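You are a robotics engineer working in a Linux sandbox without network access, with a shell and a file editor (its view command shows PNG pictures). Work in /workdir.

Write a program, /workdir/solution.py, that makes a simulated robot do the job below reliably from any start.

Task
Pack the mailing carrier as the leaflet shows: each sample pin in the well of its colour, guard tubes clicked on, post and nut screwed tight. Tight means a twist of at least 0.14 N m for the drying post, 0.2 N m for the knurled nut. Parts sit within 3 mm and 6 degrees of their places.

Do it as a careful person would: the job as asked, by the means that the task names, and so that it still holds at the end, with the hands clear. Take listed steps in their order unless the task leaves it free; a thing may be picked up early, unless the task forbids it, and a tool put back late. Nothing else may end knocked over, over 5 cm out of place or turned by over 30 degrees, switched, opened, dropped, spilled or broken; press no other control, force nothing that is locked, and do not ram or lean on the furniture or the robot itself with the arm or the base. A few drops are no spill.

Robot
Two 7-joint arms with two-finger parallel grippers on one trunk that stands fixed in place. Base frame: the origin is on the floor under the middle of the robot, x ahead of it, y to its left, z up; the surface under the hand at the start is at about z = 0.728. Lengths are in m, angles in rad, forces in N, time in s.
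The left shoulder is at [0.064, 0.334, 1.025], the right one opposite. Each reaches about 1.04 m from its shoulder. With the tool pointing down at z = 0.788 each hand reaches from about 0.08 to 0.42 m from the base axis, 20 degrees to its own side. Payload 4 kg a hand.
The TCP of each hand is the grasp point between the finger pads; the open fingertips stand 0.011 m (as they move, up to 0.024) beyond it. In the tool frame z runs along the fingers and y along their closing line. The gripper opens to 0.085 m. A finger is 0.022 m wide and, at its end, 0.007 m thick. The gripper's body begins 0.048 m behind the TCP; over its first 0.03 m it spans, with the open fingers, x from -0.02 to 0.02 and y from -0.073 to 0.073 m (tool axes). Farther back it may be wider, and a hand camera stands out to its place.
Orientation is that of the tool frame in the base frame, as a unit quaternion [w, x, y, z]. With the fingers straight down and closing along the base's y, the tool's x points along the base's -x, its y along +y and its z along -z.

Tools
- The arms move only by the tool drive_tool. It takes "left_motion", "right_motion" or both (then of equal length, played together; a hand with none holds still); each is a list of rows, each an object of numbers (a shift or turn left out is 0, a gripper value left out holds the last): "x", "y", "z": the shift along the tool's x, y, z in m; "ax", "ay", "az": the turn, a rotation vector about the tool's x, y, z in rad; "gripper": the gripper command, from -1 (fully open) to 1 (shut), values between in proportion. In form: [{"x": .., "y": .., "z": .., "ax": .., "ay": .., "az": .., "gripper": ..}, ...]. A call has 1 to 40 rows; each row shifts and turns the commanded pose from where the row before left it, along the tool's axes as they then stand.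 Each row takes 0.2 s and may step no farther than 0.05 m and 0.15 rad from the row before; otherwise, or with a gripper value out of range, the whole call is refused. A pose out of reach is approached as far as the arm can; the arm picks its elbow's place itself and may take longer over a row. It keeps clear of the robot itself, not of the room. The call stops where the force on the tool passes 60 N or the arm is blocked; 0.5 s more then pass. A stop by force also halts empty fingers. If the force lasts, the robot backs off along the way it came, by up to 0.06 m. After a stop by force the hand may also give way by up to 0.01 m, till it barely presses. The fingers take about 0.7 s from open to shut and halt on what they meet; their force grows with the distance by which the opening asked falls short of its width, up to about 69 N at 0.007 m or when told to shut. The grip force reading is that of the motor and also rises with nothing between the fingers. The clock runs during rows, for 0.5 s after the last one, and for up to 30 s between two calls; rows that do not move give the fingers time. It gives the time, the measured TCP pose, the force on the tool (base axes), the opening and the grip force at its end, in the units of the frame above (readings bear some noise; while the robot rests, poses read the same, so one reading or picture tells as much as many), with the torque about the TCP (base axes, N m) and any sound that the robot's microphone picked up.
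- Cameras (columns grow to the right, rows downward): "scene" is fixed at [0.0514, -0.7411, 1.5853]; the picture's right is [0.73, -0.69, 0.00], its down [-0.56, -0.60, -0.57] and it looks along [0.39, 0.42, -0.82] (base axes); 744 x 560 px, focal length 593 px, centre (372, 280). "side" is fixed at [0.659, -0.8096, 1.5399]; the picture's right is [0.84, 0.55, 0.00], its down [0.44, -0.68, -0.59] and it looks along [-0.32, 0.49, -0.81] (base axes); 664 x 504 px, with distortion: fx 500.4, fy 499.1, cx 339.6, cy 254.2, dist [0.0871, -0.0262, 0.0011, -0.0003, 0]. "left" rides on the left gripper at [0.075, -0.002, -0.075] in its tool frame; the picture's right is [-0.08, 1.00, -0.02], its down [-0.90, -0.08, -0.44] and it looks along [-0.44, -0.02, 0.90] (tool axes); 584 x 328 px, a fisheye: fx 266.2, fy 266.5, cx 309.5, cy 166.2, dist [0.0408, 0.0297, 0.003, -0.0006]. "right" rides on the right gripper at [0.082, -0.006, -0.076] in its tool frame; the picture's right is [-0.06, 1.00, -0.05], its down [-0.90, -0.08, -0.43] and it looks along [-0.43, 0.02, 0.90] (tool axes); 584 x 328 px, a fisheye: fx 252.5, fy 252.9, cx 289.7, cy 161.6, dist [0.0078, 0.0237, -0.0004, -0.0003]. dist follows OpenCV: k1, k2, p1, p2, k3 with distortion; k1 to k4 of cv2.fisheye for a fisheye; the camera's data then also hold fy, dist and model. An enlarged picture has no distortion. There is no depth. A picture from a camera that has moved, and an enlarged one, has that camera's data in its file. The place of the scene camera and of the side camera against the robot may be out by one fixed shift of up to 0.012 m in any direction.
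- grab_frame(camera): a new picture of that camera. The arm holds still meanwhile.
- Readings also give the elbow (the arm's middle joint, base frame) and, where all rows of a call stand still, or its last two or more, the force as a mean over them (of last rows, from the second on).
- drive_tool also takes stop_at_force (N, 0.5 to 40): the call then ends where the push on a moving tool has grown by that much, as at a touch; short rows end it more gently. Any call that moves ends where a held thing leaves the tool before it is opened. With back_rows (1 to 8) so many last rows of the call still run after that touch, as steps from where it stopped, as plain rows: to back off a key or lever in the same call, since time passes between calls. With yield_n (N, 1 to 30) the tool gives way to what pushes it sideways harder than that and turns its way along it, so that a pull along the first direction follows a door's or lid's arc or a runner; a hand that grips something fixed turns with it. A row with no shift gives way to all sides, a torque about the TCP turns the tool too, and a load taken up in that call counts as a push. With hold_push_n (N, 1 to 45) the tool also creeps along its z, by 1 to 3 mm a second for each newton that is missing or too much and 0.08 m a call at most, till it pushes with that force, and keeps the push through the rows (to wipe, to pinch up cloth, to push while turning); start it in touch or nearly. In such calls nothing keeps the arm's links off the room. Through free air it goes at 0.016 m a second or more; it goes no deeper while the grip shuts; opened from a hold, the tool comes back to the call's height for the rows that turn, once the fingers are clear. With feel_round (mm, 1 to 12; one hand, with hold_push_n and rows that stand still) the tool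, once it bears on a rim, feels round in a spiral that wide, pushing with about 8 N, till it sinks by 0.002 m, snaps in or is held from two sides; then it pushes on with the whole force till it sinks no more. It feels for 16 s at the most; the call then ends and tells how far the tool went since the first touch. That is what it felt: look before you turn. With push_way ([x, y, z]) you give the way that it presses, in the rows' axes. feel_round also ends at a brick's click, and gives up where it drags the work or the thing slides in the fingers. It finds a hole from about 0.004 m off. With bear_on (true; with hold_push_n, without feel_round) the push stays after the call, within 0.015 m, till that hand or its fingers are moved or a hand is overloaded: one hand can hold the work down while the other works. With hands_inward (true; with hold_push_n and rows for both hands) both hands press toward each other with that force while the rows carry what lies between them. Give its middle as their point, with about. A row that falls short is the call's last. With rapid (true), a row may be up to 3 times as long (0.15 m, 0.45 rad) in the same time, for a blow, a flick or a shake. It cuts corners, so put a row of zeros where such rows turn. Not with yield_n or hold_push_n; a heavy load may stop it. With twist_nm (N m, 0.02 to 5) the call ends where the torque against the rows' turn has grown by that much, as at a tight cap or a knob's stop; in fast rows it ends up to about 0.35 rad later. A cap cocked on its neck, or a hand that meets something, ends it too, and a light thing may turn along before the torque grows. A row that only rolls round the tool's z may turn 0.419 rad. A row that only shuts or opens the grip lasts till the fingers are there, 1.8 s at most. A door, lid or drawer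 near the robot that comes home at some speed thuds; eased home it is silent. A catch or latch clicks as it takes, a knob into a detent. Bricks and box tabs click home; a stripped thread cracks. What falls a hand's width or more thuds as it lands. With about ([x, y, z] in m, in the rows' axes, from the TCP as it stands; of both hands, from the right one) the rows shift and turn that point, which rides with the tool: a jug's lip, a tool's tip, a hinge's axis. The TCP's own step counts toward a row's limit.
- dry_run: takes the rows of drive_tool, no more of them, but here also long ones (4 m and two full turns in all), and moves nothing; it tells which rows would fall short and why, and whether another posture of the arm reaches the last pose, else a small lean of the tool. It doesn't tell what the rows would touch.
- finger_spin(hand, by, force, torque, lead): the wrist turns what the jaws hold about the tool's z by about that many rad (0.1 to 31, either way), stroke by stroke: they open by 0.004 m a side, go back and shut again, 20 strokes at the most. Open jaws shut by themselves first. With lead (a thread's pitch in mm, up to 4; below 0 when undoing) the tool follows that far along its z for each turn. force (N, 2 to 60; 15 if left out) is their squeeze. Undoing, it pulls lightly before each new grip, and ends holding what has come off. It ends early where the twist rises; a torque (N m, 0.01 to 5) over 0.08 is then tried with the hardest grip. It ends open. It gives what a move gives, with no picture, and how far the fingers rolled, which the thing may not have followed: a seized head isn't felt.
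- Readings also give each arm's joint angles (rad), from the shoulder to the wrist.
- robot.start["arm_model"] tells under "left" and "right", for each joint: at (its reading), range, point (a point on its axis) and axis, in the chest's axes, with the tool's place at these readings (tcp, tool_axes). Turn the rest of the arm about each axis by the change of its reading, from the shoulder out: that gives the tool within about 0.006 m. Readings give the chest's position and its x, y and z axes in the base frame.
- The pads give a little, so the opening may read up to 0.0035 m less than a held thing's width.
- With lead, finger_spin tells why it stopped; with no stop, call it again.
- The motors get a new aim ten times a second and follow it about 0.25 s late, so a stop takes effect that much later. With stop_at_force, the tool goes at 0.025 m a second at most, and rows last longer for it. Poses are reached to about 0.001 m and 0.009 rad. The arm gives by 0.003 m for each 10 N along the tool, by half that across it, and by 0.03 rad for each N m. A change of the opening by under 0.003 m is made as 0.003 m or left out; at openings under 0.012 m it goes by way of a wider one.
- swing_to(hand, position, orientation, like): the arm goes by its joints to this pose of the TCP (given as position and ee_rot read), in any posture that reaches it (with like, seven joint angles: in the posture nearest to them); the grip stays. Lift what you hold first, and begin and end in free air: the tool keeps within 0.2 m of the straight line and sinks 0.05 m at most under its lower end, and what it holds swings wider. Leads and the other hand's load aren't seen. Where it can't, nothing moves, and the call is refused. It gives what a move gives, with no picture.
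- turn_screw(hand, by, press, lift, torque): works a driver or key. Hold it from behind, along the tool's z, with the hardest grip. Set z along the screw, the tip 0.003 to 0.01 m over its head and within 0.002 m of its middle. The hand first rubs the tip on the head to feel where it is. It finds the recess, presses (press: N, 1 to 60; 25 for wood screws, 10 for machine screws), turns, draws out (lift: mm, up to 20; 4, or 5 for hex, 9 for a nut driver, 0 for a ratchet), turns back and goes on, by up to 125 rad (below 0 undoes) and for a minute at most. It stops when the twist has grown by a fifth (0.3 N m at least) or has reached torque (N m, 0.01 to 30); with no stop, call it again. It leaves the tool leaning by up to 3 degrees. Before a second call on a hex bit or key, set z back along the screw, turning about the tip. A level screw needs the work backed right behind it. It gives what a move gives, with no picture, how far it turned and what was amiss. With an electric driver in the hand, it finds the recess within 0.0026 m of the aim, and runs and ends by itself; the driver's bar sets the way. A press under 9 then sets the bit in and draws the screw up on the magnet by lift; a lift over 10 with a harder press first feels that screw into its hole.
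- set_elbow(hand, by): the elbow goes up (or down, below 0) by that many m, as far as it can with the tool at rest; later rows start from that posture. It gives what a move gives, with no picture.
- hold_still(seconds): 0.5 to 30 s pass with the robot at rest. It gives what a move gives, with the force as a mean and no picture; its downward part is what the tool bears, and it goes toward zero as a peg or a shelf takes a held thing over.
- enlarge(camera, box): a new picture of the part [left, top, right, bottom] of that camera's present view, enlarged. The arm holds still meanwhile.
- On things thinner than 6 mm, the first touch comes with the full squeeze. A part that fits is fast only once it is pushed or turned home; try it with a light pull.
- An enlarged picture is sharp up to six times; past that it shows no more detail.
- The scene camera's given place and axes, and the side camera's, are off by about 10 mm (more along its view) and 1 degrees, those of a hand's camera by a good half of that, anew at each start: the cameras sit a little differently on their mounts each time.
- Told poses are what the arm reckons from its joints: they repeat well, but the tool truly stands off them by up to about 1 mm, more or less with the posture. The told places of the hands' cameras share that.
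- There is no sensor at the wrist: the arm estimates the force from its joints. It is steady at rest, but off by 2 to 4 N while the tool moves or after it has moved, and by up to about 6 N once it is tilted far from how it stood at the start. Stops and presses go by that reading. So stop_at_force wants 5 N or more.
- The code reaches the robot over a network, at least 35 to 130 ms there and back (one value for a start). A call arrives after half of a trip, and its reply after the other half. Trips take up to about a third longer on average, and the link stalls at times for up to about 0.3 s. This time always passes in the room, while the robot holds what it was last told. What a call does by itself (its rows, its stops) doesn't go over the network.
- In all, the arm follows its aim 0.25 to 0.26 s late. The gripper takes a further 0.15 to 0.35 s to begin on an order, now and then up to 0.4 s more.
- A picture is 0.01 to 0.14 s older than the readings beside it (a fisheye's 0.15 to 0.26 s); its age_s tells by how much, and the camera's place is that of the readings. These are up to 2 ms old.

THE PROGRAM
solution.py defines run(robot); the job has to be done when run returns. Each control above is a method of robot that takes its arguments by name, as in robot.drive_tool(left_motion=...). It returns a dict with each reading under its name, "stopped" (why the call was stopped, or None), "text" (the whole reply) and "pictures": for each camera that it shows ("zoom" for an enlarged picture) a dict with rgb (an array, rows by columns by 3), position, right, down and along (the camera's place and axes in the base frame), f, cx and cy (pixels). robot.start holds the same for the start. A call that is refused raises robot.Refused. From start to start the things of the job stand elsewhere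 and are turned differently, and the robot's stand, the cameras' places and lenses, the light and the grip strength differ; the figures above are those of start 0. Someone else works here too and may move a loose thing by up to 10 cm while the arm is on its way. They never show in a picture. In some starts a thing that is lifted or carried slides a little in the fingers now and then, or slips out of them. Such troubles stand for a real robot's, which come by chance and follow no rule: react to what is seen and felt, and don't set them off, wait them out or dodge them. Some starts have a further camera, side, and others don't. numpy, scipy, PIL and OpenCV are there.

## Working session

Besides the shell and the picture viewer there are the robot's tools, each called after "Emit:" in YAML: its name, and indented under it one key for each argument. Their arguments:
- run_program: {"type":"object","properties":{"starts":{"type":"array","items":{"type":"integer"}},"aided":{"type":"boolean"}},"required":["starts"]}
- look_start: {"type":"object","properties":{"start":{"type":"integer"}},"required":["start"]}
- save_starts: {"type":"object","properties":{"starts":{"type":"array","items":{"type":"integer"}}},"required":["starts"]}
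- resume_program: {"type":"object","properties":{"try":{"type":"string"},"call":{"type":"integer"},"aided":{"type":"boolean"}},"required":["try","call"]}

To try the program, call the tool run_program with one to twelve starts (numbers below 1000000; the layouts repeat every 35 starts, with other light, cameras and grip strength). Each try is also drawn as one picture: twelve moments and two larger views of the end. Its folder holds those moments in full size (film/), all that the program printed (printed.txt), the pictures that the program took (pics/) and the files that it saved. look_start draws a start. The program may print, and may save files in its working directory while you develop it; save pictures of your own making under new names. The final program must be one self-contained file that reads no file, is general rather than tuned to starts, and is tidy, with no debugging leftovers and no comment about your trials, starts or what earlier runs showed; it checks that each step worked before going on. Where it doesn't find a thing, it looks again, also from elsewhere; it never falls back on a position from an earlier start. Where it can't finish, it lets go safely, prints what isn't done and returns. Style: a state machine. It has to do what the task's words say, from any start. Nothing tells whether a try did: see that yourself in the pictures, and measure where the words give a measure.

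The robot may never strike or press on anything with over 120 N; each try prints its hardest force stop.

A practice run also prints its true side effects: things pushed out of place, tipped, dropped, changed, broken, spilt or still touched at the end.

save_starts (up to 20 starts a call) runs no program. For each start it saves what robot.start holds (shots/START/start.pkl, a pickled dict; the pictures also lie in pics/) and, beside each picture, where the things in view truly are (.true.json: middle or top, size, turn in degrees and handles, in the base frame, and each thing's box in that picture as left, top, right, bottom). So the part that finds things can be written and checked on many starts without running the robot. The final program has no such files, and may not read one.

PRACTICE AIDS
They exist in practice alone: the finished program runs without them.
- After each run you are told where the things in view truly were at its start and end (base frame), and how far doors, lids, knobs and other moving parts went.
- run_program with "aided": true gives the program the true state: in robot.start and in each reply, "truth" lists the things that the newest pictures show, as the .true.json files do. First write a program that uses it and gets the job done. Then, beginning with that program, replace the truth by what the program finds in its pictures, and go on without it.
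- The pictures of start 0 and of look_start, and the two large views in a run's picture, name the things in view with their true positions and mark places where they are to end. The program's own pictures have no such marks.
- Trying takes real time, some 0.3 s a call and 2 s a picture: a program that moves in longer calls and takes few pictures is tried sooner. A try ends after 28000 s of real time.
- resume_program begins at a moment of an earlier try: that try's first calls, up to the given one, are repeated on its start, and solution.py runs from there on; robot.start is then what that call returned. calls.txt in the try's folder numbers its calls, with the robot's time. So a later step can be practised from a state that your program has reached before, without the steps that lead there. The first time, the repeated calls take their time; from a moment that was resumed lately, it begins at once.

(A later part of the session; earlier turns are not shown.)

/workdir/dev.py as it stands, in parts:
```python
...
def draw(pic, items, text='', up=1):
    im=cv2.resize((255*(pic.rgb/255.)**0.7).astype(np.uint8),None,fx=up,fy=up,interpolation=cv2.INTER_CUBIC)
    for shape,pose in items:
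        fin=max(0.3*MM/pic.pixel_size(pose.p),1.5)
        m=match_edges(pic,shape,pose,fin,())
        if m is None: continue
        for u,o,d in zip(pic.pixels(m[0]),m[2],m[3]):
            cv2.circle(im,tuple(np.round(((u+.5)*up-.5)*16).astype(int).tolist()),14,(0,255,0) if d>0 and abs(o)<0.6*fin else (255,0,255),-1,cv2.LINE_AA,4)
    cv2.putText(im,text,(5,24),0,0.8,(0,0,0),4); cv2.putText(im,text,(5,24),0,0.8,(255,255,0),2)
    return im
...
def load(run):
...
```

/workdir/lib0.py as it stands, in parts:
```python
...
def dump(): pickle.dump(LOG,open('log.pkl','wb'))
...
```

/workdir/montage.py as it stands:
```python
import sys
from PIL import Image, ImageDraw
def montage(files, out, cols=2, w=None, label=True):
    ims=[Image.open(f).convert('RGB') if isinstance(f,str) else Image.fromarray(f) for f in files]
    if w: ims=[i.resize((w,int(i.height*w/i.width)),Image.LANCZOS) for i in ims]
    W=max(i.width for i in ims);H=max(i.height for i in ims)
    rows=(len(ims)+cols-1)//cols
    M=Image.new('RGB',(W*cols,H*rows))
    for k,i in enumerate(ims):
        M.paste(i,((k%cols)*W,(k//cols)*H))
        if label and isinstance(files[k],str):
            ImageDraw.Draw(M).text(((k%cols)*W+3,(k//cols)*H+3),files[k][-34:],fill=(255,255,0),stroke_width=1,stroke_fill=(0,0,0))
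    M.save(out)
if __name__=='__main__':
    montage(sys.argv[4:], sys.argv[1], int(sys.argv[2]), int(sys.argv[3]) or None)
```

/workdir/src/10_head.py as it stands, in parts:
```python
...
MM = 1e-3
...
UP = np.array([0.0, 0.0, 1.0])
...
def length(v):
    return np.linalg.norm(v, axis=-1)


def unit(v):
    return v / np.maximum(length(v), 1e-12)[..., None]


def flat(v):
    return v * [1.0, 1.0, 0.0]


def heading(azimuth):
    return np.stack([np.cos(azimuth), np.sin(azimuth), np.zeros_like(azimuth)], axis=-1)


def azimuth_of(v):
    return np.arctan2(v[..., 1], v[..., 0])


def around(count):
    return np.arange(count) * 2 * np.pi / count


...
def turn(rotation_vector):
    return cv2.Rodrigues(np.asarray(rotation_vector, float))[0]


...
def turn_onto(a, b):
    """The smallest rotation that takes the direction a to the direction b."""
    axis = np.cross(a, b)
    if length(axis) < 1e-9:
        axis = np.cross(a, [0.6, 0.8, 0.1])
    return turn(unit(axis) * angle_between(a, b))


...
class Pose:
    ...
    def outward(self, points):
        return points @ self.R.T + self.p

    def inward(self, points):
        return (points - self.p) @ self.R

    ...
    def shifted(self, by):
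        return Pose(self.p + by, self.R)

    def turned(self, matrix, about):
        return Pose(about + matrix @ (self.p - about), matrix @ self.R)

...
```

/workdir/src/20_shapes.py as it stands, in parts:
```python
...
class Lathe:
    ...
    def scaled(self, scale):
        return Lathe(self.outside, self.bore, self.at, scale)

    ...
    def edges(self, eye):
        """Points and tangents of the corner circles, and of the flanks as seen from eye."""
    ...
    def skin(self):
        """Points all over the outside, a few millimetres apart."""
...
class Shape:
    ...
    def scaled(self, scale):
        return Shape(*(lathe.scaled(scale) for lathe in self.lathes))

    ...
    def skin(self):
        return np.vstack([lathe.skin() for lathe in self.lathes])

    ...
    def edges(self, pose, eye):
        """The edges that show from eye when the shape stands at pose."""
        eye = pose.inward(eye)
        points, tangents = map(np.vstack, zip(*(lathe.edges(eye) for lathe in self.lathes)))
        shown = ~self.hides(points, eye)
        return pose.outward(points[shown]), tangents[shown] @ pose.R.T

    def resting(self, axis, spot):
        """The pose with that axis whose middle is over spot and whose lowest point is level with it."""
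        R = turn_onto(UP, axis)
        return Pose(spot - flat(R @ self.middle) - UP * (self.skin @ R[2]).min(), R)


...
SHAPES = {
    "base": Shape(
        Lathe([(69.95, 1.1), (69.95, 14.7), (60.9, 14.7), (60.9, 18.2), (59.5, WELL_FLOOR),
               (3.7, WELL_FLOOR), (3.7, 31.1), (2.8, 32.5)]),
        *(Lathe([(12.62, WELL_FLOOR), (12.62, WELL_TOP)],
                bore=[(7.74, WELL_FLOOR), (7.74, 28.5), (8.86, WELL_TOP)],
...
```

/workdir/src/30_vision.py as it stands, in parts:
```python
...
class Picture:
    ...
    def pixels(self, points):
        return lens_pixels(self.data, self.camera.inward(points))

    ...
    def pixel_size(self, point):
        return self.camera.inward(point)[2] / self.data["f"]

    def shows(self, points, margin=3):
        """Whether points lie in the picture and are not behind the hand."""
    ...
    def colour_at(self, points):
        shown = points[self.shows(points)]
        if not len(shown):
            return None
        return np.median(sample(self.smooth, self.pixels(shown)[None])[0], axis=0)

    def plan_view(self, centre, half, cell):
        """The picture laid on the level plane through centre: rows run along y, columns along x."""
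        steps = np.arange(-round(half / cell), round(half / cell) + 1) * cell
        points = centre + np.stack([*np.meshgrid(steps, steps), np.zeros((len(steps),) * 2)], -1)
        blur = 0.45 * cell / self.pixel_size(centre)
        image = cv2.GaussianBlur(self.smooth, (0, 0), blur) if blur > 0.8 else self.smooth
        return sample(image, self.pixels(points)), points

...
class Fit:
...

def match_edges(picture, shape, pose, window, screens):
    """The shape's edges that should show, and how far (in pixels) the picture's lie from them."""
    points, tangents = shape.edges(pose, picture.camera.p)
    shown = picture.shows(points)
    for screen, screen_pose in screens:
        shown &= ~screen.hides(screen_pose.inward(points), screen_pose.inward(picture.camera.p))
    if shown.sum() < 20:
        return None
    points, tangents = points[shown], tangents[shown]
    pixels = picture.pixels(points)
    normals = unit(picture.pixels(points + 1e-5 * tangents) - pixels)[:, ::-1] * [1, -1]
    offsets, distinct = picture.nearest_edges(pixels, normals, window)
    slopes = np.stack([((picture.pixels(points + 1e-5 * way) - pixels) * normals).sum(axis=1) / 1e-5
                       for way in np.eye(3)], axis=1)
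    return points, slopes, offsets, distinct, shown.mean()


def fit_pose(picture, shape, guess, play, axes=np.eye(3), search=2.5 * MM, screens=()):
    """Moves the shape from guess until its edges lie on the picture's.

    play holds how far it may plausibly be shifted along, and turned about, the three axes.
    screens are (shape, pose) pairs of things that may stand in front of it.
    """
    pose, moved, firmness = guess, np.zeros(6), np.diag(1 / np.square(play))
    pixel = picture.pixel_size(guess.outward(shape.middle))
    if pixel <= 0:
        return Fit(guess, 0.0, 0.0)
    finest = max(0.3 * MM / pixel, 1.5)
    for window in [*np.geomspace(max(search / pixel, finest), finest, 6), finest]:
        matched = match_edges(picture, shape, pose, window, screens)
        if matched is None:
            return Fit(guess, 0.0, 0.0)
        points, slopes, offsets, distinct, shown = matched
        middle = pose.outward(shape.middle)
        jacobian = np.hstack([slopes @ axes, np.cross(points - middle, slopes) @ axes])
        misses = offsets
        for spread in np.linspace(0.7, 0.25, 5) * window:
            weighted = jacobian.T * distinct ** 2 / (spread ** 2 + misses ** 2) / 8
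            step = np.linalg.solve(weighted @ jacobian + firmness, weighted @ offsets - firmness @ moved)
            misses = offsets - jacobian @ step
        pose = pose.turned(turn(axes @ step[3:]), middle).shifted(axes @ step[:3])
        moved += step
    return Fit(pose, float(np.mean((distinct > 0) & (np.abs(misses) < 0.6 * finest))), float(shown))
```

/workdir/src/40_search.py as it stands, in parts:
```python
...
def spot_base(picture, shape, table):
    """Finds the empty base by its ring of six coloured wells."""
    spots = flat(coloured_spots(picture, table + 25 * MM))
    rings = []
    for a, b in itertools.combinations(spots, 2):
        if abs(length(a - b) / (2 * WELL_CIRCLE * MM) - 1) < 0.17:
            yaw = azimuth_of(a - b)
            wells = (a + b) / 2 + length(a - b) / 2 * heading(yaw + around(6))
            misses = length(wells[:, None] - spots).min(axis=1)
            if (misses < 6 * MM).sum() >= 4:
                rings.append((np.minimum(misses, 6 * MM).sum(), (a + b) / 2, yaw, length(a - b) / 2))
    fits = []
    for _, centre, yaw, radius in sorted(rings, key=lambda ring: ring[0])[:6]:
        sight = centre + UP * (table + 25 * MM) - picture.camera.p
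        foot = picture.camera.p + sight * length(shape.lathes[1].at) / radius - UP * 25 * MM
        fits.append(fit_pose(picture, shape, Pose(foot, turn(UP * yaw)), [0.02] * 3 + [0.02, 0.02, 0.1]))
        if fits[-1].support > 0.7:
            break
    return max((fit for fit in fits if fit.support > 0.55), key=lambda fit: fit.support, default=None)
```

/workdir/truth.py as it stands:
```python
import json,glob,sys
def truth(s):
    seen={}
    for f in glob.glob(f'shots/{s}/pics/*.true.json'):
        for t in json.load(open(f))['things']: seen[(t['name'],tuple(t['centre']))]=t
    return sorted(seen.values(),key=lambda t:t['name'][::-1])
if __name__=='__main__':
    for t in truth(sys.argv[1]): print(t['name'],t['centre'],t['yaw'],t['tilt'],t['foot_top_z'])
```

View /workdir/tmp/m.png

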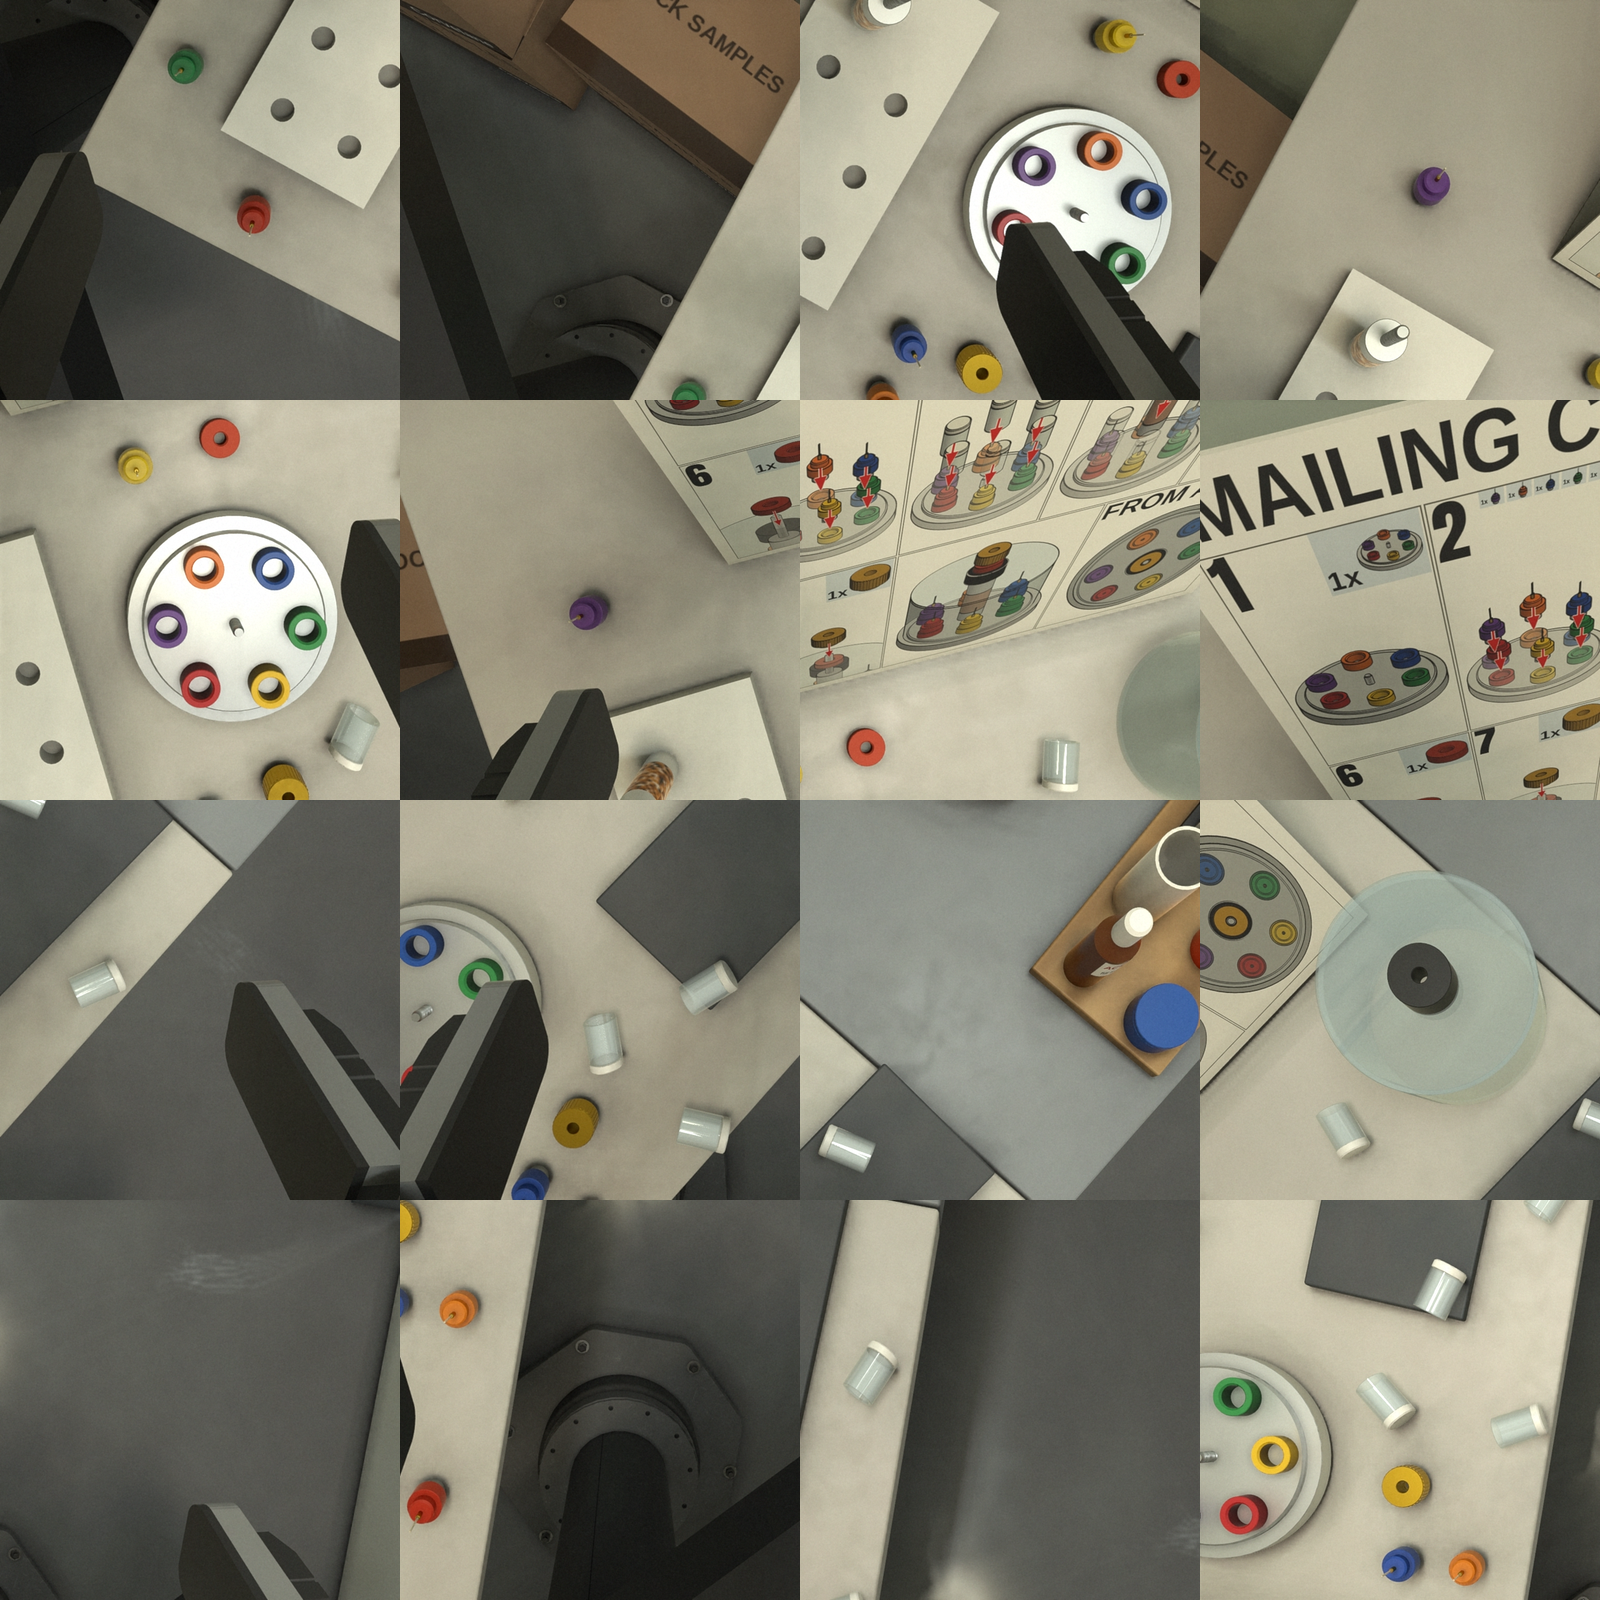

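```bash
cd /workdir && cat >> src/40_search.py <<'EOF'
def edge_directions(image, grain):
    """Per pixel, the doubled angle of the edge's normal as a vector; it is short where no edge is."""
    gx, gy = (cv2.Sobel(image, -1, *order) / 8 for order in ((1, 0), (0, 1)))
    xx, yy, xy = ((a * b).sum(axis=2) for a, b in ((gx, gx), (gy, gy), (gx, gy)))
    scale = xx + yy + (2 * grain) ** 2 + 0.2 * cv2.GaussianBlur(xx + yy, (0, 0), 3)
    return (xx - yy) / scale, 2 * xy / scale


def outline(shape, pose, eye):
    """The shape's best-seen edges laid on the level plane of their height, with weights."""
    points, tangents = shape.edges(pose, eye)
    levels = np.arange(points[:, 2].min(), points[:, 2].max() + MM, 2 * MM)
    weights = np.exp(-((points[:, 2] - levels[:, None]) / (9 * MM)) ** 2)
    best = weights.sum(axis=1).argmax()
    here, ahead = (eye + (p - eye) * (levels[best] - eye[2]) / (p - eye)[:, 2:]
                   for p in (points, points + 1e-4 * tangents))
    return here, azimuth_of(ahead - here) + np.pi / 2, weights[best] / weights[best].sum()


def likely_poses(picture, shape, axes, centre, half):
    """Poses within half of centre, resting with one of the axes, at which the outline matches."""
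    eye, cell = picture.camera.p, max(0.7 * MM, picture.pixel_size(centre))
    poses = [shape.resting(axis, centre) for axis in axes]
    outlines = [outline(shape, pose, eye) for pose in poses]
    anchor = flat(centre) + UP * outlines[0][0][0, 2]
    plan, places = picture.plan_view(anchor, half + 1.3 * shape.radius + 8 * MM, cell)
    fields, scores = edge_directions(plan, picture.grain), []
    for points, normals, weights in outlines:
        points = eye + (points - eye) * (anchor[2] - eye[2]) / (points - eye)[:, 2:]
        columns, rows = np.round((points - anchor)[:, :2] / cell).astype(int).T
        reach = np.abs([columns, rows]).max()
        kernels = np.zeros((2, 2 * reach + 1, 2 * reach + 1), np.float32)
        for kernel, wave in zip(kernels, (np.cos, np.sin)):
            np.add.at(kernel, (rows + reach, columns + reach), weights * wave(2 * normals))
        scores.append(sum(cv2.filter2D(f, -1, k, borderType=cv2.BORDER_CONSTANT)
                          for f, k in zip(fields, kernels)))
    best = np.max(scores, axis=0) * (np.abs(places - anchor).max(axis=2) < half)
    rows, columns = np.nonzero((best > 0.25) & (best == cv2.dilate(best, np.ones((21, 21)))))
    return [(poses[np.argmax([score[row, column] for score in scores])].shifted(places[row, column] - anchor), best[row, column])
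            for row, column in sorted(zip(rows, columns), key=lambda at: -best[at])[:10]]


EOF
cat > tmp/a.py <<'EOF'
exec(open('/workdir/dev.py').read())
from truth import truth
KIND={'guard tube':'tube','carrier cover':'cover','drying post':'post','sealing washer':'washer','carrier base':'base'}
res=[]
for s in map(int,sys.argv[2:]):
    pics,extra=load(s); T=[(KIND.get(t['name'],'pin'),np.array(t['centre'])) for t in truth(s)]
    shapes={k:v.scaled(extra['scale']) for k,v in SHAPES.items()}; table=extra['base'][0][2]
    t0=time.time()
    for pic in [p for p in pics if p.meta['radius']==0.125]:
        c=pic.meta['point']
        for kind in ('pin','tube','post','cover','washer','nut'):
            sh=shapes[kind]; axes=heading(around(36)) if kind=='tube' else [UP]
            for guess,score in likely_poses(pic,sh,axes,c+UP*(0.015 if kind=='post' else 0.003),0.11):
                if length(flat(guess.outward(sh.middle)-extra['base'][0]))<0.075: continue
                away=turn_onto(UP,unit(pic.camera.p-guess.outward(sh.middle)))
                f=fit_pose(pic,sh,guess,[.006,.006,.008]+([.1,.1,.2] if kind=='tube' else [.002]*3),search=2*MM)
                m=f.pose.outward(sh.middle); near=min(T,key=lambda t:length(t[1]-m))
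                res.append((s,pic.n,kind,score,f.support,f.shown,near[0],length(near[1]-m),f.pose.p,f.pose.R,(sh.skin@f.pose.R[2]).min()+f.pose.p[2]-table,tuple(near[1])))
    print(s,time.time()-t0,len(res))
pickle.dump(res,open(sys.argv[1],'wb'))
EOF
export OMP_NUM_THREADS=1; python3 tmp/a.py tmp/r1.pkl 0 1 2 3 4 5 & python3 tmp/a.py tmp/r2.pkl 6 7 8 9 10 11; wait
cat > tmp/b.py <<'EOF'
import pickle,numpy as np,cv2
res=pickle.load(open('tmp/r1.pkl','rb'))+pickle.load(open('tmp/r2.pkl','rb'))
from montage import montage
ims=[]
for kind in ('pin','tube','post','cover','washer','nut'):
    im=np.full((400,400,3),255,np.uint8)
    for k in range(0,400,40): im[k]=220; im[:,k]=220
    for r in res:
        if r[2]==kind and r[5]>0.85:
            col=(0,160,0) if r[6]==kind and r[7]<0.015 else (0,0,255) if r[7]<0.025 else (255,0,0)
            cv2.circle(im,(int(r[3]*400),int(400-r[4]*400)),2,col,-1)
    cv2.putText(im,kind,(5,20),0,.7,(0,0,0),2); ims.append(im)
montage(ims,'tmp/m.png',3)
EOF
PYTHONPATH=. python3 tmp/b.py
```

```text
0 17.207097053527832 360
1 19.195690631866455 826
2 18.661510229110718 1325
3 19.026334047317505 1775
4 18.20212483406067 2194
5 18.7878839969635 2679
6 18.80317258834839 467
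7 18.30467987060547 927
8 19.74194884300232 1448
9 20.433683156967163 1937
10 17.310951471328735 2341
11 17.96413540840149 2766Traceback (most recent call last):
  File "/workdir/tmp/b.py", line 1, in <module>
    import pickle,numpy as np,cv2
ModuleNotFoundError: No module named 'cv2'
```

View /workdir/tmp/m.png

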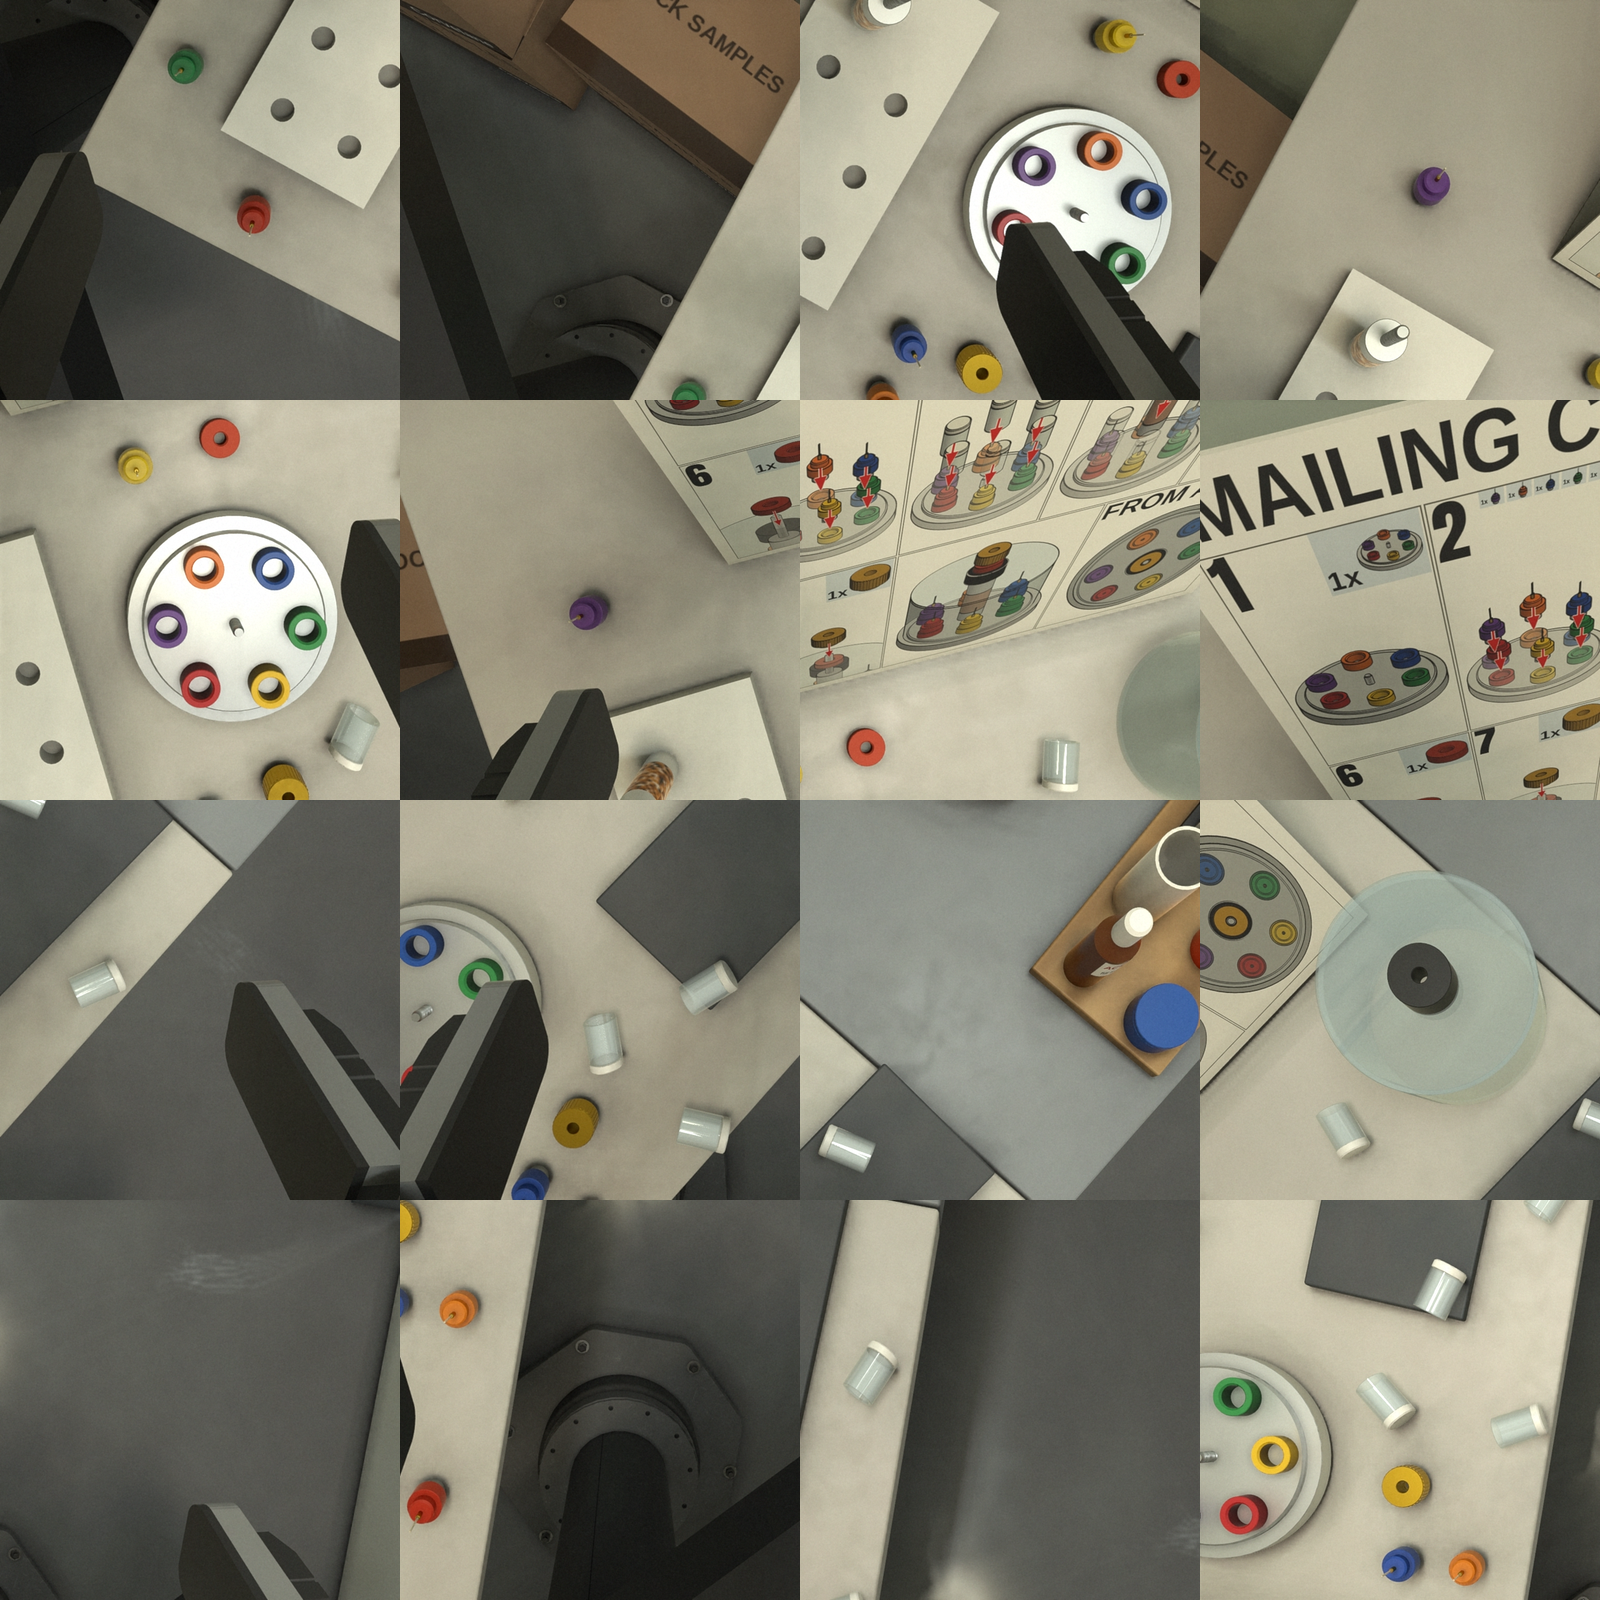

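```bash
cd /workdir && sed -i 's/^import pickle,numpy as np,cv2/import pickle,numpy as np,cv2,sys; sys.path.insert(0,"\/workdir")/' tmp/b.py && python3 tmp/b.py && echo ok
```

```text
ok
```

View /workdir/tmp/m.png

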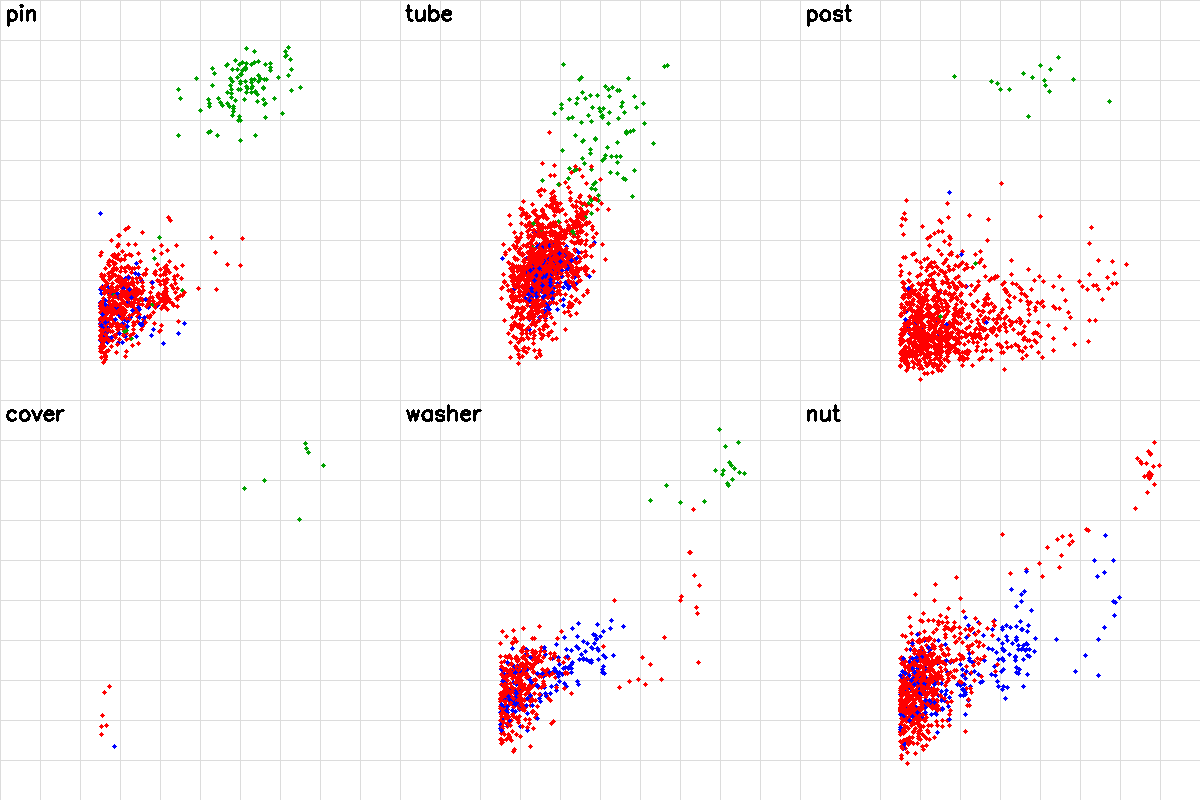

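```bash
cd /workdir && python3 - <<'EOF'
import re
s=open('src/30_vision.py').read()
i=s.index('def fit_pose')
s=s[:i]+'''def fit_pose(pictures, shape, guess, play, axes=np.eye(3), search=2.5 * MM, screens=()):
    """Moves the shape from guess until its edges lie on those in the pictures.

    play holds how far it may plausibly be shifted along, and turned about, the three axes.
    screens are (shape, pose) pairs of things that may stand in front of it.
    """
    pose, moved, firmness = guess, np.zeros(6), np.diag(1 / np.square(play))
    sizes = {picture: picture.pixel_size(guess.outward(shape.middle)) for picture in pictures if picture}
    for stage in (0, 0.2, 0.4, 0.6, 0.8, 1, 1):
        matches = [match_edges(picture, shape, pose, screens,
                               max(search ** (1 - stage) * (0.3 * MM) ** stage / size, 1.5 * 1.5 ** (1 - stage)))
                   for picture, size in sizes.items() if size > 0]
        if not any(matches):
            return Fit(guess, 0.0, 0.0)
        points, slopes, offsets, distinct, shown = map(np.concatenate, zip(*filter(None, matches)))
        middle = pose.outward(shape.middle)
        jacobian = np.hstack([slopes @ axes, np.cross(points - middle, slopes) @ axes])
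        misses = offsets
        for spread in np.linspace(0.7, 0.25, 5):
            weighted = jacobian.T * distinct ** 2 / (spread ** 2 + misses ** 2) / 8
            step = np.linalg.solve(weighted @ jacobian + firmness, weighted @ offsets - firmness @ moved)
            misses = offsets - jacobian @ step
        pose = pose.turned(turn(axes @ step[3:]), middle).shifted(axes @ step[:3])
        moved += step
    return Fit(pose, float(np.mean((distinct > 0) & (np.abs(misses) < 0.6))), float(shown.mean()))


'''
s=s.replace('def match_edges(picture, shape, pose, window, screens):\n    """The shape\'s edges that should show, and how far (in pixels) the picture\'s lie from them."""',
 'def match_edges(picture, shape, pose, screens, window):\n    """The shape\'s edges that should show, and by how many windows the picture\'s lie off them."""')
s=s.replace("return points, slopes, offsets, distinct, shown.mean()","return points, slopes / window, offsets / window, distinct, shown")
open('src/30_vision.py','w').write(s)
s=open('src/40_search.py').read()
s=s.replace("fit_pose(picture, shape","fit_pose([picture], shape")
open('src/40_search.py','w').write(s)
s=open('dev.py').read()
s=s.replace("match_edges(pic,shape,pose,fin,())","match_edges(pic,shape,pose,(),fin)").replace("abs(o)<0.6*fin","abs(o)<0.6")
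open('dev.py','w').write(s)
EOF
cat > tmp/a.py <<'EOF'
exec(open('/workdir/dev.py').read())
res=pickle.load(open('tmp/r1.pkl','rb'))+pickle.load(open('tmp/r2.pkl','rb'))
out=[];ims=[]
for s in range(12):
    pics,extra=load(s); byn={p.n:p for p in pics}; sh=SHAPES['tube'].scaled(extra['scale'])
    for r in res:
        if r[0]==s and r[2]=='tube' and r[5]>.85 and r[3]>0.35 and r[4]>0.4:
            pic=byn[r[1]]; pose=Pose(r[8],r[9]); true=r[6]=='tube' and r[7]<0.015
            fs=[fit_pose([pic],sh,g,[.006,.006,.008,.2,.2,.2],search=1.5*MM) for g in (pose,pose@Pose(UP*sh.height,turn([np.pi,0,0])))]
            fs.sort(key=lambda f:-f.support); p=fs[0].pose
            e=p.inward(pic.camera.p); az=azimuth_of(e)+np.linspace(-1,1,15)
            cols=[pic.colour_at(p.outward(sh.radius*heading(az)+UP*z*sh.height)) for z in (0.905,0.095,0.5)]
            if any(c is None for c in cols): continue
            warm=[(c[0]-c[2])/c.mean() for c in cols]
            out.append((true,fs[0].support,fs[1].support,warm[0]-warm[1],cols[0].mean()/cols[1].mean()))
            if true and (fs[0].support<0.66 or warm[0]-warm[1]<0.02 or fs[0].support-fs[1].support<0.07) or not true and fs[0].support>0.62:
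                u=pic.pixels(p.outward(sh.middle))*3
                im=cv2.getRectSubPix(draw(pic,[(sh,p)],up=3),(400,400),tuple(map(float,u)))
                cv2.putText(im,f'{s}/{pic.n} {true:d} '+' '.join(f'{x:.2f}' for x in out[-1][1:]),(3,20),0,.65,(255,0,0),2); ims.append(im)
o=np.array(out); t=o[:,0]>0
print(t.sum(),(~t).sum())
for k in range(1,5): print(np.percentile(o[t,k],[0,5,25,50,75,100]),np.percentile(o[~t,k],[0,25,50,75,95,100]))
print(len(ims)); montage(ims[:30],'tmp/m.png',6,270)
EOF
sed -i 's/{true:d}/{int(true)}/' tmp/a.py; python3 tmp/a.py
```

```text
101 214
[0.414 0.489 0.598 0.679 0.739 0.841] [0.357 0.43  0.463 0.493 0.557 0.674]
[0.35  0.406 0.521 0.581 0.632 0.748] [0.232 0.369 0.409 0.439 0.478 0.596]
[-0.105  0.017  0.048  0.072  0.094  0.193] [-1.145 -0.028 -0.002  0.016  0.134  0.595]
[0.245 0.865 1.202 1.26  1.363 1.608] [0.185 0.953 1.012 1.102 1.959 4.496]
62
```

View /workdir/tmp/m.png

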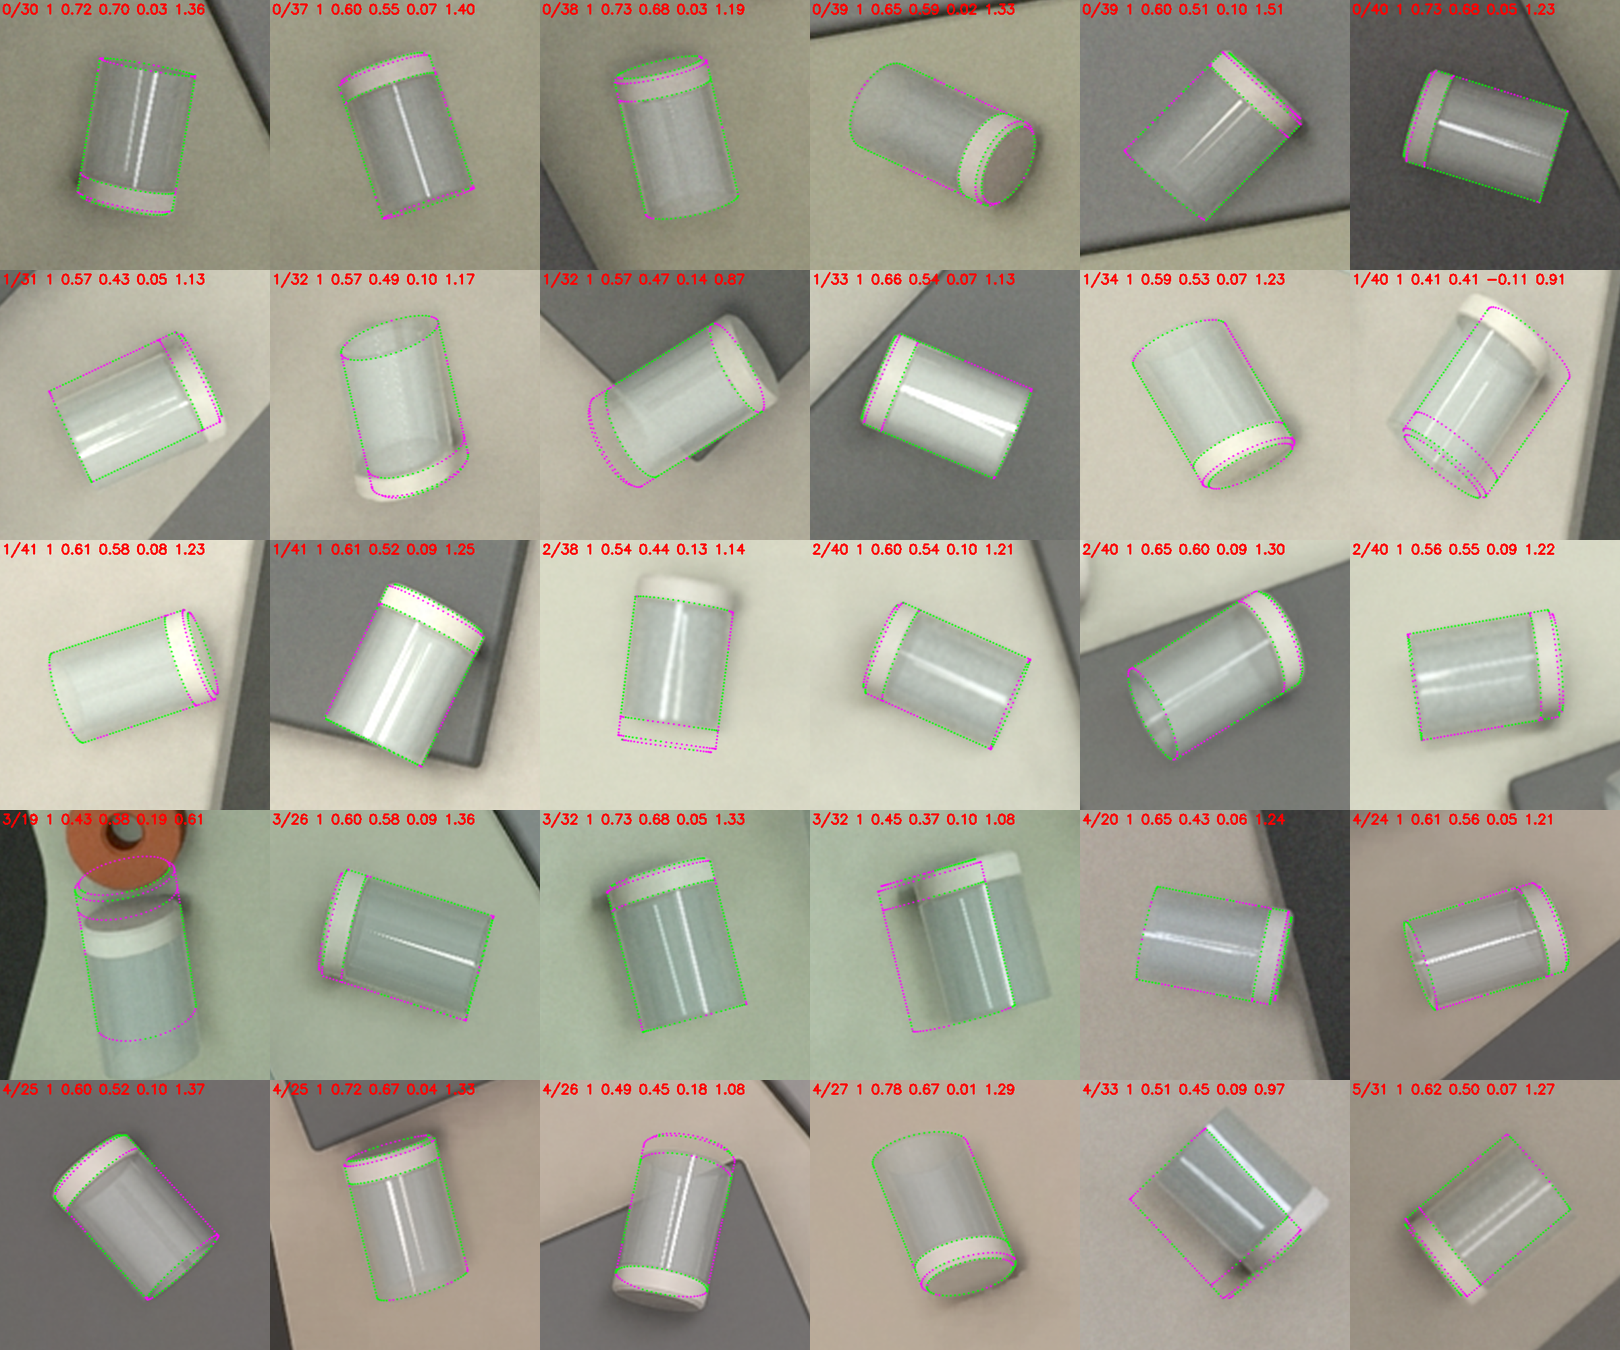

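```bash
cd /workdir && cat > src/45_stereo.py <<'EOF'
# ---------------------------------------------------------------------------------------------
# Mapping what else is in the way
# ---------------------------------------------------------------------------------------------

def relief(pictures, centre, half):
    """Points on the edges of all that stands round centre, by stereo from three places above it."""
    eye = pictures[0].camera.p
    cell = (eye[2] - centre[2]) / 400
    plans, seen = [], []
    for picture in pictures:
        plan, places = picture.plan_view(centre, half, cell)
        plan = np.log(plan + 25)
        plans.append(plan - cv2.GaussianBlur(plan, (0, 0), 2.5))
        coarse = cv2.erode(picture.shows(places[::4, ::4]).astype(np.float32), np.ones((5, 5)))
        seen.append(cv2.resize(coarse, plan.shape[:2], interpolation=cv2.INTER_NEAREST))

    def energy(image):
        return cv2.blur(cv2.transform(image * image, np.ones((1, 3))), (7, 7))

    strength = energy(plans[0])
    noise = np.percentile(strength, 40)
    slope = sum(cv2.Sobel(plans[0], -1, *order) ** 2 for order in ((1, 0), (0, 1))).sum(axis=2)
    rows, columns = np.nonzero((strength > 10 * noise) & (seen[0] > 0)
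                               & (slope > 0.7 * cv2.dilate(slope, np.ones((5, 5)))))
    baselines = [(picture.camera.p - eye)[:2] / cell for picture in pictures[1:]]
    parallaxes = np.arange(-0.7, 1.9, 1 / length(baselines).max())
    costs = np.empty((len(parallaxes), len(rows)), np.float32)
    for cost, parallax in zip(costs, parallaxes):
        cost[:] = 0
        for plan, shown, baseline in zip(plans[1:], seen[1:], baselines):
            shift = np.column_stack([np.eye(2), baseline * parallax])
            other, shown = (cv2.warpAffine(image, shift, plan.shape[:2]) for image in (plan, shown))
            unlike = energy(other - plans[0])[rows, columns] / (strength + energy(other))[rows, columns]
            cost += np.where(shown[rows, columns] > 0.99, np.minimum(unlike, 1.0), 0.5)
    best, each = np.clip(costs.argmin(axis=0), 1, len(costs) - 2), np.arange(len(rows))
    before, here, after = (costs[best + k, each] for k in (-1, 0, 1))
    rival = np.where(np.abs(np.arange(len(costs))[:, None] - best) > 3, costs, 2.0).min(axis=0)
    parallax = np.interp(best + 0.5 * (before - after) / np.maximum(before - 2 * here + after, 1e-3),
                         np.arange(len(costs)), parallaxes)
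    points = (eye + (places[rows, columns] - eye) / (1 + parallax[:, None]))[(here < 0.35) & (rival > here + 0.25)]
    return thinned(points[cKDTree(points).query_ball_point(points, 6 * MM, return_length=True) >= 10])


def thinned(points, cell=3 * MM):
    return points[np.unique(np.round(points / cell), axis=0, return_index=True)[1]]


EOF
cat > tmp/a.py <<'EOF'
exec(open('/workdir/dev.py').read())
ims=[]
for s in map(int,sys.argv[1:]):
    pics,extra=load(s); B=extra['base'][0]
    W=[p for p in pics if p.meta['radius']==0.24]; t0=time.time()
    pts=np.vstack([relief(W[i:i+3],W[i].meta['point'],0.24) for i in range(0,12,3)])
    print(s,len(pts),time.time()-t0); np.save(f'tmp/relief{s}.npy',pts)
    im=np.zeros((800,800,3),np.uint8)
    for p in pts[np.argsort(pts[:,2])]:
        h=(p[2]-B[2])*1e3
        col=(60,60,60) if h<-8 else (160,160,160) if h<5 else (0,120,255) if h<12.5 else (0,255,255) if h<22 else (0,255,0) if h<50 else (255,255,0) if h<120 else (255,120,0) if h<200 else (255,0,0)
        cv2.circle(im,(int(340-(p[1]-B[1])*850),int(380-(p[0]-B[0])*850)),1,col,-1)
    ims.append(im)
montage(ims,'tmp/m.png',2)
EOF
python3 tmp/a.py 1 3 8 10
```

```text
1 5958 3.1685829162597656
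3 4624 3.070010185241699
8 4590 2.903660297393799
10 6436 3.020679235458374
```

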